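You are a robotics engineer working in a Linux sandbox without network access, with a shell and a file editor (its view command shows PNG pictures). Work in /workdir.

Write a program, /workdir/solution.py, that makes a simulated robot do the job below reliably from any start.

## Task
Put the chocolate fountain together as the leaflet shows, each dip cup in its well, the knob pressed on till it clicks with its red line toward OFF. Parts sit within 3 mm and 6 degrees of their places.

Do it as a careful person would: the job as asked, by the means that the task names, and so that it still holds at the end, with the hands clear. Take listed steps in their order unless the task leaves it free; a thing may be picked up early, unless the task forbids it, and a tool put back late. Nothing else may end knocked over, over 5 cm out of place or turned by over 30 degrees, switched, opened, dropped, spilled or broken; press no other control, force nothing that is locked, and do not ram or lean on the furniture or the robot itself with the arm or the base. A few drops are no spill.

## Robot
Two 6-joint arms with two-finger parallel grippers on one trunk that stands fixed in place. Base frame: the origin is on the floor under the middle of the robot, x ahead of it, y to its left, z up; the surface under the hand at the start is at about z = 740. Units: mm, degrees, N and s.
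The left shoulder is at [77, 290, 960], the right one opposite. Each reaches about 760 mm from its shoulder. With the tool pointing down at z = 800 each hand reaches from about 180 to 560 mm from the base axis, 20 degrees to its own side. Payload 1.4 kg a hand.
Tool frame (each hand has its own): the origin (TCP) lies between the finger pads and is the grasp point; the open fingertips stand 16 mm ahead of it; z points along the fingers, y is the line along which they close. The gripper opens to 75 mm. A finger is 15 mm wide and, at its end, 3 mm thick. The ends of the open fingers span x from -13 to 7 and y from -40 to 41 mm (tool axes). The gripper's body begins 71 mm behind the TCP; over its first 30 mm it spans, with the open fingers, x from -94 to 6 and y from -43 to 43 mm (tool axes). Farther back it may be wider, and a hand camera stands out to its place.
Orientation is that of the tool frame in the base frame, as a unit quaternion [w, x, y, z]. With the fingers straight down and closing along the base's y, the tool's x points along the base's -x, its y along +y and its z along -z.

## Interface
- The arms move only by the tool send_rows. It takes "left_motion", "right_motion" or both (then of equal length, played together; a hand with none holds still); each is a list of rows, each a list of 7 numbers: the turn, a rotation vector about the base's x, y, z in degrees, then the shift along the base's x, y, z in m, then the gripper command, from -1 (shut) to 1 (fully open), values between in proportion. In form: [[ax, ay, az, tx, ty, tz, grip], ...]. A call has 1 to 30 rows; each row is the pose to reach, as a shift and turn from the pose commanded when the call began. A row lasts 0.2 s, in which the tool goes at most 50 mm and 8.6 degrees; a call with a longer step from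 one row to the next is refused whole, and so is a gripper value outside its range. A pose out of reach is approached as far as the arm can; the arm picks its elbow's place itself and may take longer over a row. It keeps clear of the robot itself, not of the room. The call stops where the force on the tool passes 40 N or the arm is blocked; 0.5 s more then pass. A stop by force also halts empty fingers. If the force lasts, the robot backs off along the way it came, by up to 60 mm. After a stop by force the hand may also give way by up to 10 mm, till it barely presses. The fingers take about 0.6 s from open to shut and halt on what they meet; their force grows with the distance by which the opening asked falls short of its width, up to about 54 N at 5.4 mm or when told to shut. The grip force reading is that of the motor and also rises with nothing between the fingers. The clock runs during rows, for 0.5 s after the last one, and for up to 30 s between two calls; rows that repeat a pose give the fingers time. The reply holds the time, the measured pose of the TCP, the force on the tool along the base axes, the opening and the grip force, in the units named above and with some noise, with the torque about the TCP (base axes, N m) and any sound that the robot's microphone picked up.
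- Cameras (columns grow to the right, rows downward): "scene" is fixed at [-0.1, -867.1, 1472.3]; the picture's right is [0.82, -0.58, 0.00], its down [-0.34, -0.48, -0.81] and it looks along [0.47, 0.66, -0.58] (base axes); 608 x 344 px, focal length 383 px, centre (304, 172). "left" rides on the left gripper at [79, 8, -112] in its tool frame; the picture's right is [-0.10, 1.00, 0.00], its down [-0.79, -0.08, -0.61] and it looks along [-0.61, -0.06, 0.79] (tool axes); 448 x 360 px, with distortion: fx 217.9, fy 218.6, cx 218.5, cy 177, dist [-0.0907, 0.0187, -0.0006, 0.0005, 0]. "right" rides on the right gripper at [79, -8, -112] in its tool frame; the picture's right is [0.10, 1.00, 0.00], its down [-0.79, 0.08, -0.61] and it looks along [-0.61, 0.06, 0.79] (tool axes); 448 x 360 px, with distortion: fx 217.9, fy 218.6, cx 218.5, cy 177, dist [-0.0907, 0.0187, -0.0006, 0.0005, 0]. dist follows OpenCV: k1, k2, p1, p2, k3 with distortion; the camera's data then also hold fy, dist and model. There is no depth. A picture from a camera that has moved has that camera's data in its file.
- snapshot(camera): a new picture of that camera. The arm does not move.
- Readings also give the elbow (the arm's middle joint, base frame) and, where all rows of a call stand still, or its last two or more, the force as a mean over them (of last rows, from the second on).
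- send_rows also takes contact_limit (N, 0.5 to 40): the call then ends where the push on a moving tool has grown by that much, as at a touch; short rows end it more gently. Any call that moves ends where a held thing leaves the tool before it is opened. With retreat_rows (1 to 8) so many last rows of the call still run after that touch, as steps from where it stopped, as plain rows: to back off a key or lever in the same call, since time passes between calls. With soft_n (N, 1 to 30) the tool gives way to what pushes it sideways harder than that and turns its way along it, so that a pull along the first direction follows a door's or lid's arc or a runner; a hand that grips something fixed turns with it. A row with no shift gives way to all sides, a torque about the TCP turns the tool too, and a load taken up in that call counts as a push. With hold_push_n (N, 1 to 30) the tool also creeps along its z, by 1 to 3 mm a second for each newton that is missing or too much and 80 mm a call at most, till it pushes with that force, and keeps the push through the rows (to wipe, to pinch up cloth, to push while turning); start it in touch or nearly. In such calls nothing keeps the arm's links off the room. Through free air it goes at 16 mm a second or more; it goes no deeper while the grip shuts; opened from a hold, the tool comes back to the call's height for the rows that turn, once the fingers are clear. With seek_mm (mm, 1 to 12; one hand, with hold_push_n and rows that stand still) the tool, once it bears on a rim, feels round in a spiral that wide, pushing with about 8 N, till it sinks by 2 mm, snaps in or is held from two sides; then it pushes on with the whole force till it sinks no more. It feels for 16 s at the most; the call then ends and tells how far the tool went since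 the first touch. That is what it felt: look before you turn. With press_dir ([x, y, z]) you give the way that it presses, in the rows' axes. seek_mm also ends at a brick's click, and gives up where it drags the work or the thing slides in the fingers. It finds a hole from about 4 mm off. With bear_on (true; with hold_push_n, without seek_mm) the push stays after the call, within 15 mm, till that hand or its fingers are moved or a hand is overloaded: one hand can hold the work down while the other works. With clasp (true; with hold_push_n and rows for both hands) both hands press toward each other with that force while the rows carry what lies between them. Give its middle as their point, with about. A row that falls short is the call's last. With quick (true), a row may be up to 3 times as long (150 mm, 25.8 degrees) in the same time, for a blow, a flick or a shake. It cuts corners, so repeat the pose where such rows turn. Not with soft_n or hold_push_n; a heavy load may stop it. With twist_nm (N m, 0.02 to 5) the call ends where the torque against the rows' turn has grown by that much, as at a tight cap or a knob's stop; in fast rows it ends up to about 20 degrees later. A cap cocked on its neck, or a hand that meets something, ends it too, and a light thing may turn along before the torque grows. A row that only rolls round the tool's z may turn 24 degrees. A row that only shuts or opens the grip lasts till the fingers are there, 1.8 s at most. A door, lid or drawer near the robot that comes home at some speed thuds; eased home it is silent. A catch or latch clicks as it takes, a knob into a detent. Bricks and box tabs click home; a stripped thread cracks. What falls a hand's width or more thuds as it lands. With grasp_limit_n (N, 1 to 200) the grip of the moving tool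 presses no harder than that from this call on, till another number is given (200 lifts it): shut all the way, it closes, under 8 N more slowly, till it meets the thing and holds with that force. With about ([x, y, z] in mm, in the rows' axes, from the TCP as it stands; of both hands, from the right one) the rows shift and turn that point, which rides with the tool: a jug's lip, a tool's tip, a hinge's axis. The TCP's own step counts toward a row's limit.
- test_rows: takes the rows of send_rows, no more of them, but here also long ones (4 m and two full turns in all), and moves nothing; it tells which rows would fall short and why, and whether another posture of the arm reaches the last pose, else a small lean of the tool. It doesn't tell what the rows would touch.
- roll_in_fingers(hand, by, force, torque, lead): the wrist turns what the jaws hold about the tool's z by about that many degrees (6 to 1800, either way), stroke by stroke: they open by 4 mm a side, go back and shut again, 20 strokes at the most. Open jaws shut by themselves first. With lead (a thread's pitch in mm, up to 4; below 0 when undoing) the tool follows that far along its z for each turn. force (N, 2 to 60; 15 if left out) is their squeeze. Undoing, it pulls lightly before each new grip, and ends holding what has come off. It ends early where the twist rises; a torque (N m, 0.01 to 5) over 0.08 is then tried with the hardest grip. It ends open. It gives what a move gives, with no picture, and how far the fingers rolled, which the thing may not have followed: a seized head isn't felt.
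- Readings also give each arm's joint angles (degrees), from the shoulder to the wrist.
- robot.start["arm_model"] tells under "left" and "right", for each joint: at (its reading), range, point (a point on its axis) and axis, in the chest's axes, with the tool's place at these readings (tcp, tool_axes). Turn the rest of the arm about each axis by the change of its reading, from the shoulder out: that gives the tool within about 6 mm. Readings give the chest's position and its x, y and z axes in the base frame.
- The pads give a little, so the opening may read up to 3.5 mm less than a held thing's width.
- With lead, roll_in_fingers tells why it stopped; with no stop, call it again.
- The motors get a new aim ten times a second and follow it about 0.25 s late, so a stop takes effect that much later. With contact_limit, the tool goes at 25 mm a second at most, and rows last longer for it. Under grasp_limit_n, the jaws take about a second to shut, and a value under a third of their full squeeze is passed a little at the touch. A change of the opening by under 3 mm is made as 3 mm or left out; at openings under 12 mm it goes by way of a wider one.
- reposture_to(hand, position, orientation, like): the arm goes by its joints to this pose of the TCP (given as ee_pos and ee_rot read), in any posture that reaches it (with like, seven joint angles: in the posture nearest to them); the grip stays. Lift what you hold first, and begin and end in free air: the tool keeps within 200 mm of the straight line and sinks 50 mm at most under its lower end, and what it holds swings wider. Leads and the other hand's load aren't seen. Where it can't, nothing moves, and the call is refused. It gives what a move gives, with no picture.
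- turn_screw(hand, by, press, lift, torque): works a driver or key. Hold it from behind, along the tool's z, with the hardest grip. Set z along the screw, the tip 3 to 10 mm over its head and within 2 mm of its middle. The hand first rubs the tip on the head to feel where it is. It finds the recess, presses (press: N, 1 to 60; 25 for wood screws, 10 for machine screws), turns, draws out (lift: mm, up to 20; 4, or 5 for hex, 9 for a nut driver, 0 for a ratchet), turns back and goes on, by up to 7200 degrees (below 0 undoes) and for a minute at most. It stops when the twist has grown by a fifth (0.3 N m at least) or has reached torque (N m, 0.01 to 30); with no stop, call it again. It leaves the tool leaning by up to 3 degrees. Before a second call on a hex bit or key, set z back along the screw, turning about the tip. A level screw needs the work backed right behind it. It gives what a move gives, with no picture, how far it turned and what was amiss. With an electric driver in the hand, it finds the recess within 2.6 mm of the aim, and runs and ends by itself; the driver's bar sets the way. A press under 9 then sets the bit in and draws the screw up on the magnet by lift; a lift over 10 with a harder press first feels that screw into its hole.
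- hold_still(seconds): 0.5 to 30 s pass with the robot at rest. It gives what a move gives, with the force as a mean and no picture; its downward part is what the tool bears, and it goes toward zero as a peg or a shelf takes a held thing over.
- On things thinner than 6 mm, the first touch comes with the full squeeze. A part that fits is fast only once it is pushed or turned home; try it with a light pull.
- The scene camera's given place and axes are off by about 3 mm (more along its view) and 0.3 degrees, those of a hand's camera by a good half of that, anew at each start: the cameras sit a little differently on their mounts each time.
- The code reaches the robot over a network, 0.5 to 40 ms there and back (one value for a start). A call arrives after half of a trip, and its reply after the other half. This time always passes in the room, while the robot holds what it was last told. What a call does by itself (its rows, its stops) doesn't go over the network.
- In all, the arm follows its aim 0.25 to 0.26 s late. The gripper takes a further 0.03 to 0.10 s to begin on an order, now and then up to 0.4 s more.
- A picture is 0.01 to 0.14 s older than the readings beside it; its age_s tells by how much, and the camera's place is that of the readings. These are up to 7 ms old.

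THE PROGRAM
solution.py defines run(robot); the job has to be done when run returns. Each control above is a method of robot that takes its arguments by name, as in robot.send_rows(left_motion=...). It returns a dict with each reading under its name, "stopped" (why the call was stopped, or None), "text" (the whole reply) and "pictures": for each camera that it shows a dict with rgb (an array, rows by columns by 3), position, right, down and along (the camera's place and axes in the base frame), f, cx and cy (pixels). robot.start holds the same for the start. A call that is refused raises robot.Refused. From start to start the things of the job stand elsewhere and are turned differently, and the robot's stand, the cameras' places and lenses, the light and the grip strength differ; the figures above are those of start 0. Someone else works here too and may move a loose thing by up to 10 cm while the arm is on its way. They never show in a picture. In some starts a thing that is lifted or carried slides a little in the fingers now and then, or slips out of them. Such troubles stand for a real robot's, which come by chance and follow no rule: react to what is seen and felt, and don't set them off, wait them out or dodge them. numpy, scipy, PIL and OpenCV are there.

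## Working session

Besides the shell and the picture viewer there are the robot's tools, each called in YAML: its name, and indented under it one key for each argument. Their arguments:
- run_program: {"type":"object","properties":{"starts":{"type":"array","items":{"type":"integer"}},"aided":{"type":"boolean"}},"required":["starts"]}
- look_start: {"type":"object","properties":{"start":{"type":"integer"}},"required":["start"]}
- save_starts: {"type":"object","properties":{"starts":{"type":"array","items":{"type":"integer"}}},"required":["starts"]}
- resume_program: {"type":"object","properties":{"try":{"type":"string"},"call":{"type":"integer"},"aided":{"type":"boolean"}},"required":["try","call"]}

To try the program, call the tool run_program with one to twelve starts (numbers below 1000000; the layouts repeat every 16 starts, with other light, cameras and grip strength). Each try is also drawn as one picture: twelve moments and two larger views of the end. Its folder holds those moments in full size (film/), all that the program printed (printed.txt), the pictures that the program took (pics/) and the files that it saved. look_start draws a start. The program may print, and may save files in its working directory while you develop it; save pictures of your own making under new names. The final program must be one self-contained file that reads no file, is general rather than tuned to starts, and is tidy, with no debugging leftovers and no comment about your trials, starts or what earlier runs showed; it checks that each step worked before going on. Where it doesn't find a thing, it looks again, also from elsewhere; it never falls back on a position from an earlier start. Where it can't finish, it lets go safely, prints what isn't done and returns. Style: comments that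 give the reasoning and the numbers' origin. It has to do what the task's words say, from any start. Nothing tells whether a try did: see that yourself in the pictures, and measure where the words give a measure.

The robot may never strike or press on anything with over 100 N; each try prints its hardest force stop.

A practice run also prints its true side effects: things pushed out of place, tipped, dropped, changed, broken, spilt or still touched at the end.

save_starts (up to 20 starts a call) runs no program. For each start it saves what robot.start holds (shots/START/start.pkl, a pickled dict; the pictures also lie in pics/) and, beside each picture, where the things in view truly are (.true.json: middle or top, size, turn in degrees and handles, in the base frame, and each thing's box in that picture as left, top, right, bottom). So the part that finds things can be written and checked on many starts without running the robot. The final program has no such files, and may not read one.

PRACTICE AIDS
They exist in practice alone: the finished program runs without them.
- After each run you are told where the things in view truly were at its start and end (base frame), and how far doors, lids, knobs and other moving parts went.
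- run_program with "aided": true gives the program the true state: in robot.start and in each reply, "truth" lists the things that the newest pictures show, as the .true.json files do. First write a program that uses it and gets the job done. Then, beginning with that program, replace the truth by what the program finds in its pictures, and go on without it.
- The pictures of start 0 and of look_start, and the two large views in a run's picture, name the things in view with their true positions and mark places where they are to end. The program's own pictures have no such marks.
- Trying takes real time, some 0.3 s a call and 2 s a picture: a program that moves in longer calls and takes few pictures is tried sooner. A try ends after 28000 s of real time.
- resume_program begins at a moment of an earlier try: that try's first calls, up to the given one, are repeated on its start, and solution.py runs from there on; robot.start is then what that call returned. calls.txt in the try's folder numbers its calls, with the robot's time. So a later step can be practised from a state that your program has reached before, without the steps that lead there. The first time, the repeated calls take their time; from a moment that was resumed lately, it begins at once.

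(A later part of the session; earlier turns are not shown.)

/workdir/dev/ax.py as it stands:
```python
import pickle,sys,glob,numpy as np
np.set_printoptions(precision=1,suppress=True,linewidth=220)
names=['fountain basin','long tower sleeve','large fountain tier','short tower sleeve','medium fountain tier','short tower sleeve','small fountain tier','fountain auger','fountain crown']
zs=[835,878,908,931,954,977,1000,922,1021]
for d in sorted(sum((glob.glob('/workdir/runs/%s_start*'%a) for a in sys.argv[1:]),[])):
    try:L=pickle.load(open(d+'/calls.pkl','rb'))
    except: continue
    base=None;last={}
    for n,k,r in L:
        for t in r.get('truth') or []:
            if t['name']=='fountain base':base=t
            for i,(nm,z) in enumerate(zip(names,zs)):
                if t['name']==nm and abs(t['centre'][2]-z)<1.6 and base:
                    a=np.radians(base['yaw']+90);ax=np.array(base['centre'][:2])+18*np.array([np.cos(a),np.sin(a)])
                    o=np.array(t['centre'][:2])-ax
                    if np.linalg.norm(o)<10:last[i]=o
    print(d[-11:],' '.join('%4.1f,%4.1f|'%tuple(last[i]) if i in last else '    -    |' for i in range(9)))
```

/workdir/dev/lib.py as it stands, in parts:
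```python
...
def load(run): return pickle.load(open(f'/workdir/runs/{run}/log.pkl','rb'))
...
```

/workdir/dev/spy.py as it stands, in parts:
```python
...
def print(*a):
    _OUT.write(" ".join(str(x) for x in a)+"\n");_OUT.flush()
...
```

```bash
cd /workdir; grep -v "jump?\|JUMP\|settle\|sight\|direct\|local\|gap" runs/042_start102/out.txt | sed -E 's/nudge \[[^]]*\]//; s/array//g' | cut -c1-230; cd dev; export OMP_NUM_THREADS=1; python3 ax.py 042; python3 rp.py 042_start102 $(python3 -c "
import pickle
L=pickle.load(open('../runs/042_start102/calls.pkl','rb'));print(*[i for i,c in enumerate(L) if c[0]=='snapshot'][-6:])") >/dev/null
```

```text
/workdir/runs/041_start102
crown 601.0
  plan 14.2 right [ 53.5  58.3 392. ] None
  #3 r0.86 base 0.86 rest [0.2 0.  0.1] | crown 0.83/119  seat [ 193.  -167.5 -268. ] lean 0.0 | err [-0.1 -0.8 -0. ] tilt 0 
  #6 r0.81 base 0.83 rest [0.4 2.9 0.1] | crown 0.77/107  seat [ 193.1 -167.5 -268. ] lean 0.0 | err [-0.1 -0.8 -0. ] tilt 0 
  #10 r0.86 base 0.83 rest [1.  2.4 0.4] | crown 0.86/85  seat [ 194.4 -165.1 -245.2] lean 1.0 | err [ 0.1 -0.6  0.8] tilt 1 
  #13 r0.87 base 0.00 rest [ 0.4  0.6 -0. ] | crown 0.93/83  seat [ 0.8  0.4 37.7] lean 0.7 | err [ 0.7 -1.4 -0.3] tilt 0 
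  #15 r0.84 base 0.00 rest [ 0.3  0.6 -0.2] | crown 0.93/82  seat [ 0.6  0.1 22.4] lean 0.3 | err [ 0.5 -0.7  0.4] tilt 1 
  #17 r0.85 base 0.00 rest [ 0.4  0.9 -0.3] | crown 0.93/83  seat [ 0.4 -0.3 24.1] lean 0.2 | err [ 0.4 -1.1  0.1] tilt 1 
  dip [0. 0.] [-0.1 -0.1 25.9] [-0.4  0.1 13.9] [3.9, 2.1, 1.5]
  #21 r0.85 base 0.00 rest [ 0.2  0.1 -0.1] | crown 0.84/76  seat [-0.1  0.1  0.6] lean 0.7 | err [ 1.1 -0.5  0.6] tilt 1 
  down [ 0.1 -0.1  0.6] [4.5, 2.7, 2.6]
  check 0.9 [ 0.3 -0.2  0.3] 0.3
  #24 r0.90 base 0.00 rest [-0.1  0.5 -0.1] | crown 0.90/112  seat [-0.3  0.1  0.2] lean 0.1 | err [ 0.7 -0.6  0.2] tilt 0 
VIEW left 27 [458.7 186.  922.1] [ 0.7 -0.7 -0.2]
VIEW right 27 [ 461.  -179.   922.1] [ 0.7  0.7 -0.2]
  #28 l0.76 r0.78 base 0.72 rest [-1.  -0.1 -0.4] | crown 0.89/8  seat [-0.2 -1.2  0.2] lean 0.1 | err [ 0.7 -1.9  0.2] tilt 0 
OFF [([-0.8,  0.5]), ([ 0.2, -0.1]), ([ 0.5, -0.1]), ([0.7, 0.8]), ([1.8, 0.4]), ([1.2, 0.1]), ([1.6, 0.3]), ([0., 0.]), ([0.2, 1.2])]
VIEW left 25 [372.8  82.3 955.3] [ 0.6 -0.7 -0.4]
VIEW right 27 [ 478.3 -173.7  955.3] [ 0.6  0.7 -0.4]
  #32 l0.84 r0.79 base 0.84 rest [-0.6 -0.5 -0.5] | crown 0.92/77  seat [-0.4  0.4  0.5] lean 0.2 | err [ 0.6 -0.3  0.5] tilt 0 
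OFF [([-0.8,  0.5]), ([ 0.2, -0.2]), ([ 0.7, -0.1]), ([0.8, 0.7]), ([1.6, 0.6]), ([1.1, 0.2]), ([1.1, 0.1]), ([0.8, 1. ]), ([ 0.4, -0.4])]
VIEW left 27 [379.   57.  982.7] [ 0.6 -0.5 -0.6]
VIEW right 29 [ 460.7 -149.1  982.7] [ 0.6  0.5 -0.6]
  #36 l0.86 r0.82 base 0.85 rest [-0.5 -0.5 -0.5] | crown 0.89/160  seat [-0.6  0.7  0.5] lean 0.3 | err [ 0.4 -0.   0.5] tilt 0 
OFF [([-0.8,  0.4]), ([ 0.1, -0.2]), ([0.6, 0. ]), ([0.8, 0.7]), ([1.4, 0.7]), ([1.2, 0.3]), ([0.8, 0.1]), ([0.8, 0.7]), ([ 0.6, -0.7])]
42_start102  1.0, 0.3|  1.0, 0.3|  1.0, 0.3|  2.0, 0.3|  2.0, 0.3|  2.0, 0.3|  1.0,-0.7|  2.0,-0.7|  1.0,-0.7|
```

View /workdir/v/a.png

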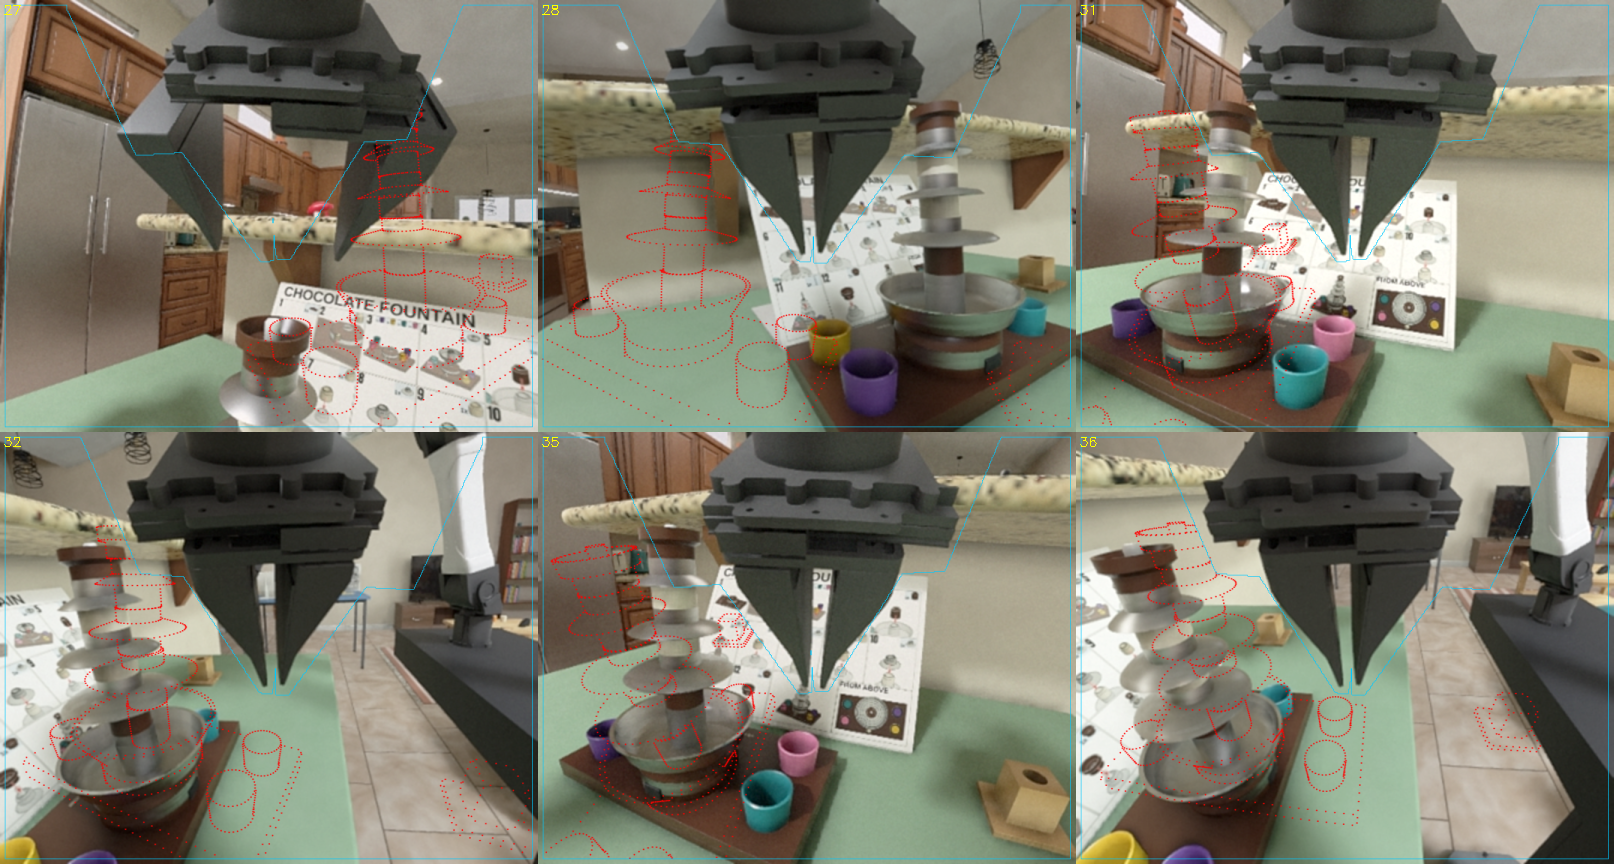

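```bash
cd /workdir; ls; wc -l src/*.py; cat build.py; cat src/s8_job.py
```

```text
build.py
dev
mont.py
pics
runs
shots
solution.py
src
src_bak_0800
src_bak_1500
start0
tab.py
v
   163 src/s1_kin.py
   182 src/s2_shapes.py
   117 src/s3_picture.py
   311 src/s4_world.py
   241 src/s5_find.py
   218 src/s6_plan.py
   160 src/s7_arm.py
   692 src/s8_job.py
  2084 total
import glob,sys,re
s=''.join(open(f).read() for f in sorted(glob.glob('/workdir/src/s*.py')))
if 'final' in sys.argv: s=''.join(l for l in s.splitlines(True) if not l.rstrip().endswith('#dbg'))
else: s+=open('/workdir/dev/spy.py').read()
for a in sys.argv[1:]:
    if a.endswith('.py'): s+='\n'+open(a).read()
compile(s,'solution.py','exec');open('/workdir/solution.py','w').write(s);print(len(s.splitlines()),'lines')


# --------------------------------------------------------------------- job

TOWER = ("basin", "long sleeve", "large tier", "short sleeve", "medium tier", "short sleeve", "small tier")
STEPS = ("knob", *WELLS, *TOWER, "auger", "crown")  # the leaflet's order
# Looking poses of the left hand (the right one mirrors them): distance and heading from the
# arm's foot, height and tilt. Together they cover all of the table that is in reach.
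SURVEY = ((270, -50, 1020, 5), (270, -5, 1020, 5), (270, 40, 1020, 5),
          (440, 30, 1050, 25), (440, -5, 1050, 25), (440, -40, 1050, 25))
VIEW_CHANGES = ((0, 0, 0, 0), (40, 15, -20, 10), (-20, -10, 30, 5))
REST = (280, 35, 1040, 15)
# By about so much (mm, degrees) an arm errs anew in a posture far from those seen, and the light base is nudged.
ARM_JUMPS = np.diag([3.0, 3.0, 3.0, 1.0, 1.0, 1.0])
BASE_JUMPS = np.diag([4.0, 4.0, 0.0, 0.0, 0.0, 1.5])[[0, 1, 5]]
NARROW = 6.0  # nearly shut fingers hide the least of the picture

# Which hand carries a part, its tilt and headings (degrees); where to if not to the seat, and how tipped.
Move = collections.namedtuple("Move", "side tilt take_heading leave_heading stop_over tip", defaults=[0.0])


def spiral(count, stretch):
    """Offsets that start at nothing and evenly fill ever more of an ellipse, each far from the one before."""
    return np.array([stretch @ about_z(137.5 * step)[:2, 0] * np.sqrt(step / count) for step in range(count)])


class Job:
    def __init__(self, robot):
        self.arms = Arms(robot, ("base", "holder", "leaflet") + STEPS)
        self.world = self.arms.world
        self.parts = self.world.things[3:]
        self.base = self.world["base"]
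        self.table = None  # for each cell of the area, how surely it is bare table
        self.move = None   # the one last planned
        self.astray = False  # whether the base fitted badly when it was last in view
        self.excused = None  # the part for which that has been looked into
        self.view_changes = itertools.cycle(VIEW_CHANGES)

    # ---- looking

    def polar_pose(self, side, radius, heading, height, tilt):
        heading = heading if side == "left" else -heading
        place = self.arms.chains[side].foot * [1, 1, 0] + about_z(heading) @ [radius, 0, height]
        return Pose(place, tool_axes(heading, tilt))

    def held(self, side):
        return next((thing for thing in self.world.known() if thing.carrier == side), None)

    def way(self, side, goal):
        load = self.held(side)
        balls = hand_balls(round(max(self.arms.gap(side), self.arms.opening[side])))
        if load:
            balls = np.vstack([balls, load_balls(load.kind, self.world.hand(side).inverse() @ self.world.pose(load))])
        legs = Planner(self.world, [load], opposite(side)).route(side, goal, balls)
        if legs is None:
            raise Unable("no way is clear")
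        return legs

    def travel(self, side, goal):
        self.arms.follow({side: self.way(side, goal)})

    def rest(self, side):
        pose = self.polar_pose(side, *REST)
        if np.linalg.norm(self.world.hand(side).p - pose.p) > 25:
            self.travel(side, pose)

    def look_around(self):
        """Pictures of the whole table, from those looking poses that are clear; each time from somewhat elsewhere."""
        pictures, planner, change = [], Planner(self.world), next(self.view_changes)
        self.arms.opening = dict.fromkeys(SIDES, NARROW)
        # The hands sweep the same way, so that they never both reach for the middle.
        for views in zip(SURVEY, SURVEY[2::-1] + SURVEY[:2:-1]):
            poses = {side: self.polar_pose(side, *np.add(view, change)) for side, view in zip(SIDES, views)}
            poses = {side: pose if planner.pose_cost(side, [pose], hand_balls(NARROW)) < 40
                     else self.polar_pose(side, *REST) for side, pose in poses.items()}
            self.arms.follow({side: self.way(side, pose) for side, pose in poses.items()}, stride=45.0)
            pictures += [self.arms.picture(side) for side in SIDES]
        self.arms.follow({side: self.way(side, self.polar_pose(side, *REST)) for side in SIDES}, stride=45.0)
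        return pictures

    def survey(self):
        """Find all things. Without the base nothing can be done, and the others that stand tall must be kept clear of."""
        pictures = []
        for _ in VIEW_CHANGES:
            pictures += self.look_around()
            for side in SIDES:
                own = [picture for picture in pictures if picture.side == side]
                self.arms.table_hue[side] = table_hue(self.world, own)
                for picture in own:
                    picture.label(self.arms.table_hue[side])
            find_all(self.world, pictures)
            self.arms.note(self.arms.reply)
            if all(thing.anchor for thing in self.world.things[:3]):
                break
        if self.base.anchor is None:
            raise Unable("the fountain's base is nowhere to be seen")
        self.take_stock(pictures)
        edge, holder = counter_edge(self.arms.robot.start["pictures"]["scene"]), self.world["holder"]
        self.world.counter = max(edge, holder.anchor.p[0] if holder.anchor else 0.0) - 5  # the auger stands in the open
        print("counter", self.world.counter)  #dbg

    def take_stock(self, pictures):
        """What follows from the things just found."""
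        auger, holder, knob = (self.world[name] for name in ("auger", "holder", "knob"))
        if auger.anchor is None and holder.anchor:
            self.world.put(auger, Pose(IN_HOLDER), [1.5, 1.5, 0, 1, 1, 0], holder)
        for picture in pictures if knob.anchor and knob.carrier is None else ():
            self.read_mark(picture, knob)
        self.table = colour_map(self.world, pictures, "table", 0)

    def look_again(self):
        """Look over the table anew, for what has been moved or dropped."""
        world = self.world
        print("  MISSING", [thing.name for thing in self.parts if thing.anchor is None])  #dbg
        for side in SIDES:
            self.rest(side)
        pictures = self.look_around()
        fit = match_each(world, pictures)
        for thing in world.things[:3]:
            if thing.anchor is None or fit.length(thing) > 50 and fit.share(thing) < 0.35 or thing is self.base and self.astray:
                print("  MOVED", thing.name, fit.share(thing))  #dbg
                find_square_thing(world, pictures, thing)
                match_each(world, pictures, [thing] if thing.anchor else [], rough=True)
        for part in self.parts:
            if part.anchor and part.name != "auger" and fit.length(part) > 25 and fit.share(part) < 0.25:
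                print("  MOVED", part.name, fit.share(part), fit.length(part))  #dbg
                if part.carrier is None:
                    part.anchor = None
        find_round_parts(world, pictures, [part for part in self.parts if part.anchor is None and part.name != "auger"])
        match_each(world, pictures)
        self.astray = False
        self.take_stock(pictures)
        self.arms.note(self.arms.reply)

    def seek(self, part):
        """Look over the table from one set of places after the other, till the part shows. Returns whether it did."""
        for _ in VIEW_CHANGES:
            self.look_again()
            if part.anchor:
                return True
        return False

    def look(self, sides, part, pictures=None):
        """Refine everything from a picture of each of these hands, and notice loose parts that are gone."""
        world = self.world
        pictures = pictures or [self.arms.picture(side) for side in sides]
        suspects = [*((side, ARM_JUMPS) for side in sides), (self.base, BASE_JUMPS)]
        if part.carrier in SIDES:  # it may have slid or swung since the last look
            world.loosen(part.slot, 0.5 * world.grip_doubt(part))
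            suspects.append((part, 4 * world.grip_doubt(part)))
        fit = world.track(pictures, suspects)
        debug(self, pictures, fit, part)  #dbg
        if fit.length(self.base) > 50:
            self.astray = fit.share(self.base) < 0.3
        # A standing part fits by 0.4 or more. Of others than the one in work, bare table must show as well.
        misfit = fit.length(part) > 30 and fit.share(part) < 0.3
        if misfit and part.carrier is world["holder"]:
            part.anchor = part.carrier = None
        for picture in pictures:
            for other in self.parts:
                if other.anchor and other.carrier is None and (other is part and misfit or fit.length(other)
                                                               and fit.share(other) < 0.4 and vacant(world, picture, other)):
                    print("  VACANT", other.name, fit.share(other))  #dbg
                    find_round_parts(world, [picture], [other])
            if part.name == "knob" and part.anchor:
                self.read_mark(picture, part)

    def check_base(self, part):
        if self.astray and self.excused is not part:
            self.excused = part
            raise Astray("the base is not where it was seen")

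    def look_at_loose(self, side, part):
        """Look at a part on the table, which may have been pushed a little since it was seen."""
        picture, expected = self.arms.picture(side), self.world.pose(part).p
        if part.name != "auger":
            places = AREA.reshape(-1, 3)
            found = sightings(self.world, picture, part.kind, places[np.linalg.norm(places - expected, axis=1) < 35])
            print("  sightings", [(place - expected, round(score, 2)) for place, score in found])  #dbg
            if found and np.linalg.norm(found[0][0] - expected) > 5:
                self.world.put(part, Pose(found[0][0], self.world.pose(part).R), 3 * ON_TABLE)
            self.world.loosen(part.slot, ON_TABLE)
        self.look([side], part, [picture])

    def read_mark(self, picture, knob):
        """Refine the direction of the knob's red line, in the knob's frame, if the picture shows its top."""
        reading = red_line(picture, self.world.camera(picture), self.world.pose(knob))
        if reading:
            angle, doubt = reading[0], reading[1] * (2.5 if knob.carrier in SIDES else 1.0)  # the fingers shade it
            print("  mark %.1f +- %.1f" % reading, "to base %.1f" % wrap(bearing(self.world.pose(knob).R @ about_z(angle)[:, 0]) - bearing(self.world.pose(self.base).R[:, 1])))  #dbg
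            if knob.mark is not None and abs(wrap(angle - knob.mark[0])) < 3 * np.hypot(doubt, knob.mark[1]):
                share = knob.mark[1]**2 / (knob.mark[1]**2 + doubt**2)
                angle, doubt = knob.mark[0] + share * wrap(angle - knob.mark[0]), doubt * np.sqrt(share)
            knob.mark = angle, doubt

    # ---- seats

    def seat(self, part):
        """The part's place in the base's frame."""
        if part.name == "knob":
            return np.array([SHAFT_X, 0.0, 26.5])
        if part.name in WELLS:
            return np.array([*WELLS[part.name], 12.0])
        if part.name == "auger":
            return np.array([HOUSING_X, 0.0, HOUSING_TOP - SPIGOT])
        below = [other for other in self.parts[:self.parts.index(part)] if other.name in TOWER]
        return np.array([HOUSING_X, 0.0, HOUSING_TOP - SPIGOT + sum(other.kind.height - SPIGOT for other in below)])

    def depth(self, part):
        """How far the part goes down from its first touch to its seat."""
        return {"knob": 11.0, "auger": 210.0, "crown": 22.0}.get(part.name, 14.0 if part.name in WELLS else SPIGOT)

    def lift(self, part):
        """How far the part has to go straight up to be clear of where it stands."""
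        return 70.0 if part.name == "auger" else 25.0

    def needed_turn(self, part):
        """Degrees by which the part has to be turned; None if it is the same all round."""
        if part.name != "knob" or part.mark is None:
            return None
        line = self.world.pose(part).R @ about_z(part.mark[0])[:, 0]
        return bearing(self.world.pose(self.base).R[:, 1]) - bearing(line)  # OFF lies along the base's y

    # ---- choosing

    def plan(self, part):
        """How to bring the part to its seat, or first to a place on the table from where that goes better."""
        kind, auger = part.kind, part.name == "auger"
        planner = Planner(self.world, [part, self.world["holder"]] if auger else [part])
        here = Site(kind, self.world.pose(part).p, taking_gap(kind), self.lift(part))
        seat = Site(kind, self.world.pose(self.base).to_world(self.seat(part)), leaving_gap(kind), self.depth(part) + 15)
        take, leave = planner.grasp_costs(here), planner.grasp_costs(seat)
        needed = self.needed_turn(part)
        steps = np.arange(len(HEADINGS))
        allowed = np.zeros(len(steps)) if needed is None else HOPELESS * (steps != round(needed / 10) % len(steps))

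        def offer(site, costs, totals, further):
            step = (pair_costs(take, costs) + totals).argmin()
            side, angles = best_pair(take, costs, step)
            if needed is not None and site is seat:
                angles[2] = angles[1] + needed
            cost, *angles = planner.polish((here, site), side, angles, rigid=needed is not None)
            return cost + totals[step] + further, Move(side, *angles, None if site is seat else site.place)

        offers = [offer(seat, leave, allowed, 0.0)]
        print("  direct", round(offers[0][0], 1), "take", take.min((1, 2)), "leave", leave.min((1, 2)))  #dbg
        detour = 20.0
        if offers[0][0] > min(BARRED, take.min() + leave.min() + detour) and not auger:
            for place in self.free_places(part, here.place, seat.place):
                site = here._replace(place=place)
                over = planner.grasp_costs(site)
                second = pair_costs(over, leave)
                offers.append(offer(site, over, [(second + np.roll(allowed, -step)).min() for step in steps], detour))
        cost, move = min(offers, key=lambda offer: offer[0])
        print("  plan", round(cost, 1), move.side, np.array(move[1:4]), move.stop_over)  #dbg
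        if cost > BARRED:
            raise Unable("no grasp is in reach and clear of other things")
        return move
< truncated lines 289-439 >
... move, eyes):
        """Hold the part just over its first touch."""
        height = self.depth(part) + 4
        for _ in range(3):
            self.arms.line(move.side, self.over_seat(part, move, height))
            self.look(eyes, part)
            self.check_room(part, self.over_seat(part, move, 0))
            if np.linalg.norm(self.off_seat(part) - height * UP) < 2.5:
                break

    def feel_in(self, part, move, asides):
        """Dip the held part at each of these offsets from its seat, till it goes in. Returns whether it did.

        The arm is so soft that a part which lands on a rim bears on it with a few newtons
        only. The readings tell that, as the hand stays high.
        """
        arms, side, depth = self.arms, move.side, self.depth(part)
        for aside in asides:
            arms.line(side, self.over_seat(part, move, depth + 3, aside))
            a = self.off_seat(part)  #dbg
            arms.line(side, self.over_seat(part, move, depth - 8, aside), 5.0, free=False)
            print("  dip", aside, a, self.off_seat(part), arms.reply[side + "_force"])  #dbg
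            if self.off_seat(part)[2] < depth - 3:
                return True
        return False

    def slide_on(self, knob, move):
        """Rest the knob on the shaft's end and slide it to and fro, ever farther out, till it drops on. Returns whether it did.

        Its bore has less play than the hand can be placed to. A little twisting keeps it from sticking.
        It trails the aim by some 3 mm, so these strokes take it from 3 mm short of the shaft to 5 mm beyond.
        """
        arms, world, side, depth = self.arms, self.world, move.side, self.depth(knob)
        touch = Pose(world.pose(self.base).to_world(self.seat(knob)) + depth * UP)
        grip, point = touch.inverse() @ self.over_seat(knob, move, depth), world.hand(side).to_local(world.pose(knob).p)
        outward = about_z(bearing(touch.p - arms.chains[side].foot))
        poses = [touch.twisted([*outward @ [step / 14 - 0.7, 5.5 * (abs(step % 16 - 8) / 4 - 1), 0], 0, 0, 5 * np.sin(step * np.pi / 3)]) @ grip
                 for step in range(129)]
        arms.line(side, poses[0].shifted(4 * UP))
        arms.press(side, world.joints_for(side, poses[0]), point, 2.5)
        for first in range(0, 128, 8):
            print("  stroke", self.off_seat(knob) @ outward, arms.reply[side + "_force"])  #dbg
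            if self.off_seat(knob)[2] < depth - 4:
                break
            arms.rub(side, poses[first:first + 9], point, 2.5)
        return self.off_seat(knob)[2] < depth - 4

    def lower(self, part, move, eyes):
        """Take a part that has entered its seat all the way down. Returns whether it got there.

        It is eased toward the middle, by 2.5 mm at most, so that the play of the tower's joints doesn't add up.
        As it lands the soft wrist gives, which pushes it 1.4 mm ahead; the aim is back by that much.
        """
        off, ahead = self.off_seat(part)[:2], about_z(move.leave_heading)[:2, 0]
        aside = off * (1 - min(1.3, 2.5 / max(np.linalg.norm(off), 0.1))) - 1.4 * ahead
        self.arms.line(move.side, self.over_seat(part, move, -2, aside), 5.0, free=False)
        self.look(eyes, part)
        print("  down", self.off_seat(part), self.arms.reply[move.side + "_force"])  #dbg
        return self.off_seat(part)[2] < 4.5

    def sink_auger(self, auger, move, eyes):
        """Lower the auger through the tower, in steps so short that it bears lightly on what it meets.

        Its foot may catch on the ledge at each joint. It is then lifted off that and tried a little aside.
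        """
        arms, side, asides = self.arms, move.side, iter(spiral(24, 4.0 * np.eye(2)))
        aside = next(asides)
        for step in itertools.count():
            height = max(self.off_seat(auger)[2] - 13, -4)
            arms.line(side, self.over_seat(auger, move, height, aside), 8.0, free=False)
            reached = self.off_seat(auger)[2]
            print("  sink", round(height, 1), aside, self.off_seat(auger), round(self.world.pose(auger).lean(), 1), arms.reply[side + "_force"])  #dbg
            if reached < 3.5:
                return
            if reached > height + 7:
                aside = next(asides, None)
                if aside is None:
                    arms.line(side, self.over_seat(auger, move, self.depth(auger) + 15), 8.0)
                    raise Unable("it catches in the tower")
                arms.line(side, self.over_seat(auger, move, reached + 5, aside))
            if step % 2:
                self.look(eyes, auger)

    def press_knob(self, knob, move):
        """Press ever harder till it clicks. Such fits take up to 25 N; some of the push is lost to the joints' friction."""
        arms, world, side = self.arms, self.world, move.side
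        q, point = world.q[side], world.hand(side).to_local(world.pose(knob).p)
        for force in (8, 14, 20, 26, 32):
            if not arms.clicked:
                arms.press(side, q, point, force)
                print("  press", force, self.off_seat(knob), arms.reply[side + "_force"])  #dbg
        arms.press(side, world.q[side], point, 0.0)
        self.look([side], knob)
        if not arms.clicked:
            raise Unable("it did not click")

    def let_go(self, part, side):
        """Open, draw back, and return a picture of the part."""
        self.arms.fingers(side, leaving_gap(part.kind))
        self.draw_back(side)
        return self.arms.picture(side)

    def draw_back(self, side):
        """Take the open fingers off a part: back and up, as far as that is in reach."""
        hand = self.world.hand(side)
        goals = hover_pose(hand), hand.shifted(-60 * hand.R[:, 2]), hand.shifted(-35 * hand.R[:, 2])
        self.arms.line(side, max(goals, key=lambda goal: min(self.arms.chains[side].margin(self.world.joints_for(side, goal)), 0)))

    def seems_seated(self, part, pictures, seated):
        """Let the part's estimate go free, and see whether it stays in the seat. If not, it counts as loose again."""
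        world = self.world
        world.put(part, seated, np.zeros(6), self.base)
        world.match(pictures, [thing for thing in world.known() if thing is not part])
        share = world.refit(pictures, part, [seated], [2, 2, 2, 3, 3, 0])
        if share < 0.6:
            share = world.refit(pictures, part, [seated.shifted(lift * UP) for lift in (0, 4, 8, 12)], [3, 3, 2, 8, 8, 0])
        print("  check", round(share, 2), self.off_seat(part), round(world.local(part).lean(), 1))  #dbg
        if share < 0.3:
            part.anchor = part.carrier = None
        elif np.linalg.norm(self.off_seat(part)) > 4 or world.local(part).lean() > 6:
            world.put(part, world.pose(part), [1.5, 1.5, 1.5, 3, 3, 0])
        else:
            world.put(part, seated, [0.6, 0.6, 0.4, 0.4, 0.4, 0], self.base)
        return part.carrier is self.base

    def check_seat(self, part, side, picture):
        """Taking a part off again is risky, so what one picture finds amiss has to show to the other hand too."""
        seated = part.anchor
        if not self.seems_seated(part, [picture], seated):
            self.world.put(part, seated, [2, 2, 2, 3, 3, 0], self.base)
            self.watch(opposite(side), part, self.world.camera(picture).R[:, 2])
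            if not self.seems_seated(part, [self.arms.picture(side) for side in SIDES], seated):
                raise Unable("it did not stay in its seat")

    def turn_knob(self, knob, move, angle):
        """Take hold of the seated knob again, and turn it on its shaft."""
        arms, side = self.arms, move.side
        before, after = (grasp_pose(knob.kind, self.world.pose(knob).p, move.leave_heading + share * angle, move.tilt)
                         for share in (-0.5, 0.5))
        self.rest(opposite(side))
        arms.opening[side] = leaving_gap(knob.kind)
        self.travel(side, hover_pose(before))
        for _ in range(2):
            self.look([side], knob)
            arms.settle(side, before, GRIP_POINT, 1.5)
        arms.fingers(side, 0.0)
        try:
            arms.line(side, after, free=False)
        finally:
            knob.mark = None
            self.look([side], knob, [self.let_go(knob, side)])

    def true_up(self, knob, move):
        """Pressing and letting go turn the knob a little. Read its line anew, and correct what is over half the 6 degrees allowed."""
        for _ in range(3):
            for side in (move.side, opposite(move.side)):
                if knob.mark is None or knob.mark[1] > 1.5:
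                    self.watch(side, knob, from_above=True)
                    self.look([side], knob)
            needed = wrap(self.needed_turn(knob) or 0.0)
            print("  true", round(needed, 1), knob.mark)  #dbg
            if abs(needed) < 3:
                break
            self.turn_knob(knob, move, needed)

    def put_on(self, part, move):
        world, side, self.arms.clicked = self.world, move.side, False
        self.check_room(part, self.over_seat(part, move, 0))
        self.travel(side, self.over_seat(part, move, self.depth(part) + 15))
        eyes, sight = [side], world.hand(side).R[:, 2] - world.hand(side).R[:, 0]
        self.look(eyes, part)
        self.check_base(part)
        # The aim goes round in a spiral, in case the estimate is off. That is drawn out
        # along the camera's line of sight, where the estimate is worst.
        tries = spiral(20, about_z(bearing(sight))[:2, :2] * [5.0, 2.2]).reshape(-1, 2, 2)
        for count, asides in enumerate(tries[:3] if part.name == "knob" else tries):
            # The other hand helps to look at the auger's far-off foot, and wherever a try has failed.
            for _ in range(2 * (count == 0) if part.name == "auger" else count == 1):
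                sight = self.watch(opposite(side), part, sight, [world.joints_for(side, self.over_seat(part, move, height))
                                                                 for height in np.linspace(0, self.depth(part) + 15, 4)])
                if sight is None:
                    break
                eyes = SIDES
                world.loosen(part.slot, 2 * world.grip_doubt(part))
                self.look(eyes, part)
            self.check_room(part, self.over_seat(part, move, 0))
            self.line_up(part, move, eyes)
            entered = self.slide_on(part, move) if part.name == "knob" else self.feel_in(part, move, asides)
            if entered and (part.name == "auger" or self.lower(part, move, eyes) or self.arms.clicked):
                break
        else:
            raise Unable("it would not go into its seat")
        if part.name == "knob":
            self.press_knob(part, move)
        if part.name == "auger":
            self.sink_auger(part, move, eyes)
        world.put(part, Pose(self.seat(part), about_z(bearing((world.pose(self.base).inverse() @ world.pose(part)).R[:, 0]))),
                  np.zeros(6), self.base)
        picture, part.mark = self.let_go(part, side), None
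        if part.name != "auger":  # too little of it shows now; both hands have watched it go down
            self.check_seat(part, side, picture)
        self.look([side], part, [picture])
        if part.name == "knob":
            self.true_up(part, move)

    def set_down(self, part, move):
        arms, world, side = self.arms, self.world, move.side

        def over_place(height):
            return self.hand_for(part, side, move.stop_over + height * UP, move.leave_heading, move.tip)

        self.check_room(part, over_place(0))
        self.travel(side, over_place(self.lift(part)))
        self.look([side], part)
        self.check_room(part, over_place(0))
        for height in (self.lift(part) - 12, -2):
            arms.line(side, over_place(height), 5.0, free=False)
        pose = world.pose(part)
        if part.name == "auger":
            world.put(part, Pose(IN_HOLDER), [1.5, 1.5, 0, 1, 1, 0], world["holder"])
        else:
            world.put(part, Pose([*pose.p[:2], TABLE_Z], about_z(bearing(pose.R[:, 0]))), 1.5 * ON_TABLE)
        self.look([side], part, [self.let_go(part, side)])

    def beware(self):
        """After a stop: if an arm is at the counter's height and near it, take the counter to begin there."""
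        for side in SIDES:
            x, _, z, radius = Planner(self.world).arm_balls(side, self.world.q[side], hand_balls(50)).T
            reach = (x + radius)[np.abs(z - COUNTER_Z - 20) < radius + 40].max(initial=0.0)
            if reach > self.world.counter - 80:
                self.world.counter = min(self.world.counter, reach + 15)

    def fit(self, part):
        """Bring the part to its seat. After two failures it starts afresh: it puts the part down and looks again."""
        failures, reason = 0, "it did not get to its seat"
        for _ in range(12):
            print(part.name, self.arms.reply["clock"])  #dbg
            try:
                if part.carrier in SIDES:
                    self.move = self.replan(part, self.move, put_down=failures >= 2)
                else:
                    if part.anchor is None or failures >= 2:
                        failures = 0
                        if not self.seek(part):
                            reason = "it is nowhere to be seen standing"
                            break
                    self.move = self.plan(part)
                    self.rest(opposite(self.move.side))
                    self.take(part, self.move)
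                (self.put_on if self.move.stop_over is None else self.set_down)(part, self.move)
            except Unable as trouble:
                failures, reason = failures + 1 + isinstance(trouble, Astray), trouble
                print("  UNABLE", trouble)  #dbg
                if part.carrier in SIDES and not self.gripping(part, part.carrier):
                    dropped(self, part)  #dbg
                    part.anchor = part.carrier = None
                elif isinstance(trouble, Stopped):
                    self.beware()
            if part.carrier is self.base:
                return
        raise Unable(f"the {part.name}: {reason}")

    def stand_clear(self):
        """Put down what is still held, and take both hands away."""
        for side in SIDES:
            try:
                part = self.held(side)
                if part:
                    self.set_down(part, self.replan(part, self.move, put_down=True))
                self.rest(side)
            except Unable as trouble:
                print(f"The {side} hand could not be taken clear: {trouble}.")


def run(robot):
    job = Job(robot)
    try:
        job.survey()
        for part in job.parts:
            checkpoint(job, part)  #dbg
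            job.fit(part)
    except Unable as trouble:
        print(f"Stopped at {trouble}. Not in place:", ", ".join(part.name for part in job.parts if part.carrier is not job.base))
    job.stand_clear()
```

```bash
cd /workdir; sed -n 286,442p src/s8_job.py; cat dev/e14.py
```

```text
        places = AREA[::5, ::5][bare[::5, ::5] > part.kind.radius + 12]
        room = np.min([solid.distance(pose.to_local(places + 5 * UP)) for solid, pose in self.world.solids([part])], axis=0)
        reaches = np.array([np.linalg.norm((places - chain.foot)[:, :2], axis=1) for chain in self.arms.chains.values()])
        costs = (np.linalg.norm(places - here, axis=1) + np.linalg.norm(places - seat, axis=1)) / 10
        costs += np.maximum(0, 60 - room + part.kind.radius) + np.maximum(0, reaches.min(0) - 420) / 3
        costs += np.maximum(0, reaches.max(0) - 520) / 8
        costs[room < part.kind.radius + 15] = np.inf
        if self.astray:  # it may be anywhere within 100 mm
            costs += 10 * np.maximum(0.0, 280 + part.kind.radius - np.linalg.norm(places - self.world.pose(self.base).p, axis=1))
        chosen = []
        while len(chosen) < 8 and costs.min(initial=np.inf) < np.inf:
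            chosen.append(places[costs.argmin()])
            costs[np.linalg.norm(places - chosen[-1], axis=1) < 55] = np.inf
        return chosen

    # ---- handling

    def gripping(self, part, side):
        """Whether the jaws stand at the part's width. The pads give by up to 3.5 mm."""
        return -5.5 < self.arms.gap(side) - part.kind.width < 3.0

    def take(self, part, move):
        arms, world, side = self.arms, self.world, move.side

        def grasp():
            middle = world.pose(part).to_world(part.kind.grip_height * UP)
            return grasp_pose(part.kind, middle - part.kind.grip_height * UP, move.take_heading, move.tilt)

        def gone():
            return part.anchor is None or np.linalg.norm(grasp().p - planned.p) > 12

        def check():
            self.look_at_loose(side, part)
            self.check_base(part)
            if gone():
                raise Unable("it is not where it was seen")

        planned, needed = grasp(), self.needed_turn(part)
        if part.name == "knob" and move.tilt > 15:  # its line reads best from straight above
            self.watch(side, part, from_above=True)
            check()
        arms.opening[side] = taking_gap(part.kind)
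        self.travel(side, hover_pose(planned))
        check()
        planned = grasp()
        if part.name == "knob" and (needed is None or part.mark is None or abs(wrap(self.needed_turn(part) - needed)) > 8):
            raise Unable("its red line was not seen, or not rightly")
        for _ in range(3):
            arms.settle(side, grasp(), GRIP_POINT, 2.0)
            self.look([side], part)
            if gone():
                self.draw_back(side)
                raise Unable("it has gone from between the fingers")
            miss = np.linalg.norm(world.hand(side).p - grasp().p)
            if miss < 5.0:
                break
        if 2.0 < miss < 5.0:
            arms.settle(side, grasp(), GRIP_POINT, 1.5)
        arms.fingers(side, 0.0, grasp_limit_n=10 if part.name in WELLS else 200)  # a cup cracks at 25 N
        print("  gap", arms.gap(side), arms.reply[side + "_gripper_force"])  #dbg
        if not self.gripping(part, side):
            arms.fingers(side, taking_gap(part.kind))
            self.draw_back(side)
            part.anchor = None
            raise Unable("the fingers did not close on it")
        local = world.hand(side).inverse() @ world.pose(part)
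        print("  local", local.to_world(part.kind.grip_height * UP) - GRIP_POINT, local.R[:, 2])  #dbg
        local.p[1] -= local.to_world(part.kind.grip_height * UP)[1]  # the jaws centre it
        world.put(part, local, np.zeros(6), side)
        world.loosen(part.slot, 1.5 * world.grip_doubt(part))
        part.mark = part.mark and (part.mark[0], np.hypot(part.mark[1], 1.0))  # the jaws may have turned it a little
        arms.line(side, world.hand(side).shifted(self.lift(part) * UP))
        self.look([side], part)

    def hand_for(self, part, side, place, heading, tip=0.0):
        """The hand's pose that has the held part at the place: upright, or so tipped about the jaws' line."""
        hand = self.world.hand(side)
        local = hand.inverse() @ self.world.pose(part)
        up = hand.R @ local.R[:, 2]
        axes = turn(unit(np.cross(up, UP)) * np.degrees(np.arccos(np.clip(up[2], -1, 1)))) @ hand.R
        axes = about_z(heading + 90 - bearing(axes[:, 1])) @ axes @ turn([0.0, tip, 0.0])
        return Pose(place - axes @ local.p, axes)

    def watch(self, side, part, unlike=UP, postures=(), from_above=False):
        """Bring a free hand to where it sees the part's foot: aslant or from above, and along another line than `unlike`.

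        One camera tells a part's distance only by its size. The hand keeps clear of these
        postures of the other arm. Returns the new line of sight, or None.
        """
        world, target = self.world, self.world.pose(part).p
        self.arms.opening[side] = NARROW
        planner = Planner(world, (), opposite(side), postures)
        offers = []
        for cost, pose in planner.viewpoints(side, target, hand_balls(NARROW)):
            eye = (pose @ world.mounts[side]).p
            sight = unit(target - eye)
            if not world.hidden(target[None] - 30 * sight, eye, world.solids([part]))[0]:
                cost += 100 * (1 + sight[2]) if from_above else 20 * abs(sight[2] + 0.6)
                offers.append((cost + 20 * (unit(sight[:2]) @ unit(unlike[:2]))**2, pose, sight))
        for cost, pose, sight in sorted(offers, key=lambda offer: offer[0])[:10]:
            try:
                print("  watch", round(cost), pose.p, sight, unlike)  #dbg
                self.travel(side, pose)
                return sight
            except Unable:
                continue
        return None

    def off_seat(self, part):
        """How far the part's foot is from its seat."""
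        return self.world.pose(part).p - self.world.pose(self.base).to_world(self.seat(part))

    def over_seat(self, part, move, height, aside=(0.0, 0.0)):
        """The hand's pose that has the held part so high over its seat."""
        needed, world = self.needed_turn(part), self.world
        heading = move.leave_heading if needed is None else bearing(world.hand(move.side).R[:, 1]) - 90 + needed
        return self.hand_for(part, move.side, world.pose(self.base).to_world(self.seat(part)) + [*aside, height], heading)

    def check_room(self, part, pose):
        """A part that has swung in the fingers is set upright by tilting the hand, which may then not fit in."""
        if Planner(self.world, [part]).pose_cost(part.carrier, [pose], hand_balls(leaving_gap(part.kind))) > 4 * BARRED:
            raise Unable("there is no room for the hand as it holds it")

    def line_up(self, part, move, eyes):
        """Hold the part just over its first touch."""
        height = self.depth(part) + 4
        for _ in range(3):
            self.arms.line(move.side, self.over_seat(part, move, height))
            self.look(eyes, part)
            self.check_room(part, self.over_seat(part, move, 0))
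            if np.linalg.norm(self.off_seat(part) - height * UP) < 2.5:
                break

    def feel_in(self, part, move, asides):
        """Dip the held part at each of these offsets from its seat, till it goes in. Returns whether it did.

        The arm is so soft that a part which lands on a rim bears on it with a few newtons
        only. The readings tell that, as the hand stays high.
        """
        arms, side, depth = self.arms, move.side, self.depth(part)
        for aside in asides:
            arms.line(side, self.over_seat(part, move, depth + 3, aside))
            a = self.off_seat(part)  #dbg
            arms.line(side, self.over_seat(part, move, depth - 8, aside), 5.0, free=False)
            print("  dip", aside, a, self.off_seat(part), arms.reply[side + "_force"])  #dbg
            if self.off_seat(part)[2] < depth - 3:
                return True
        return False

    def slide_on(self, knob, move):
        """Rest the knob on the shaft's end and slide it to and fro, ever farther out, till it drops on. Returns whether it did.

        Its bore has less play than the hand can be placed to. A little twisting keeps it from sticking.
        It trails the aim by some 3 mm, so these strokes take it from 3 mm short of the shaft to 5 mm beyond.
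        """
        arms, world, side, depth = self.arms, self.world, move.side, self.depth(knob)
        touch = Pose(world.pose(self.base).to_world(self.seat(knob)) + depth * UP)
def _find(robot):
    import glob
    p=np.r_[robot.start['left_ee_pos'],robot.start['right_ee_pos']]
    def far(f):
        d=pickle.load(open(f,'rb'));L=pickle.load(open(os.path.dirname(f)+'/calls.pkl','rb'))
        if len(L)<200:return 1e9
        r=[c for c in L[:d['call']+1] if 'left_ee_pos' in c[2]][-1][2]
        return np.linalg.norm(np.r_[r['left_ee_pos'],r['right_ee_pos']]-p)
    return os.path.dirname(min(glob.glob('/workdir/runs/036_start*/ck13.pkl')+glob.glob('/workdir/runs/037_start*/ck13.pkl')+glob.glob('/workdir/runs/041_start*/ck13.pkl'),key=far))
def _run(robot):
    global VIEW_SPOTS
    d=_find(robot);print(d)
    job=restore(robot,d+'/ck13.pkl');w=job.world
    job.fit(job.parts[13])
    VIEW_SPOTS=np.array([(-47,150,137),(-47,-150,137)])
    tower=[p for p in job.parts if p.name in TOWER+('crown','auger')]
    for i,p in enumerate(tower):w.loosen(p.slot,0.5*i*ON_TABLE)
    target=w.pose(job.base).to_world([HOUSING_X,0,130])
    for slope in (0.3,0.5,0.7):
        for side in SIDES:
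            job.arms.opening[side]=NARROW
            pl=Planner(w,(),opposite(side));offers=[]
            for cost,pose in pl.viewpoints(side,target,hand_balls(NARROW)):
                sight=unit(target-(pose@w.mounts[side]).p)
                offers.append((cost+100*abs(sight[2]+slope)+abs(abs(bearing(sight))-45)/2,pose,sight))
            for cost,pose,sight in sorted(offers,key=lambda o:o[0])[:10]:
                try:job.travel(side,pose);print('VIEW',side,round(cost),pose.p,sight);break
                except Unable:continue
        job.look(SIDES,job.parts[13])
        print('OFF',[job.off_seat(p)[:2] for p in tower])
```

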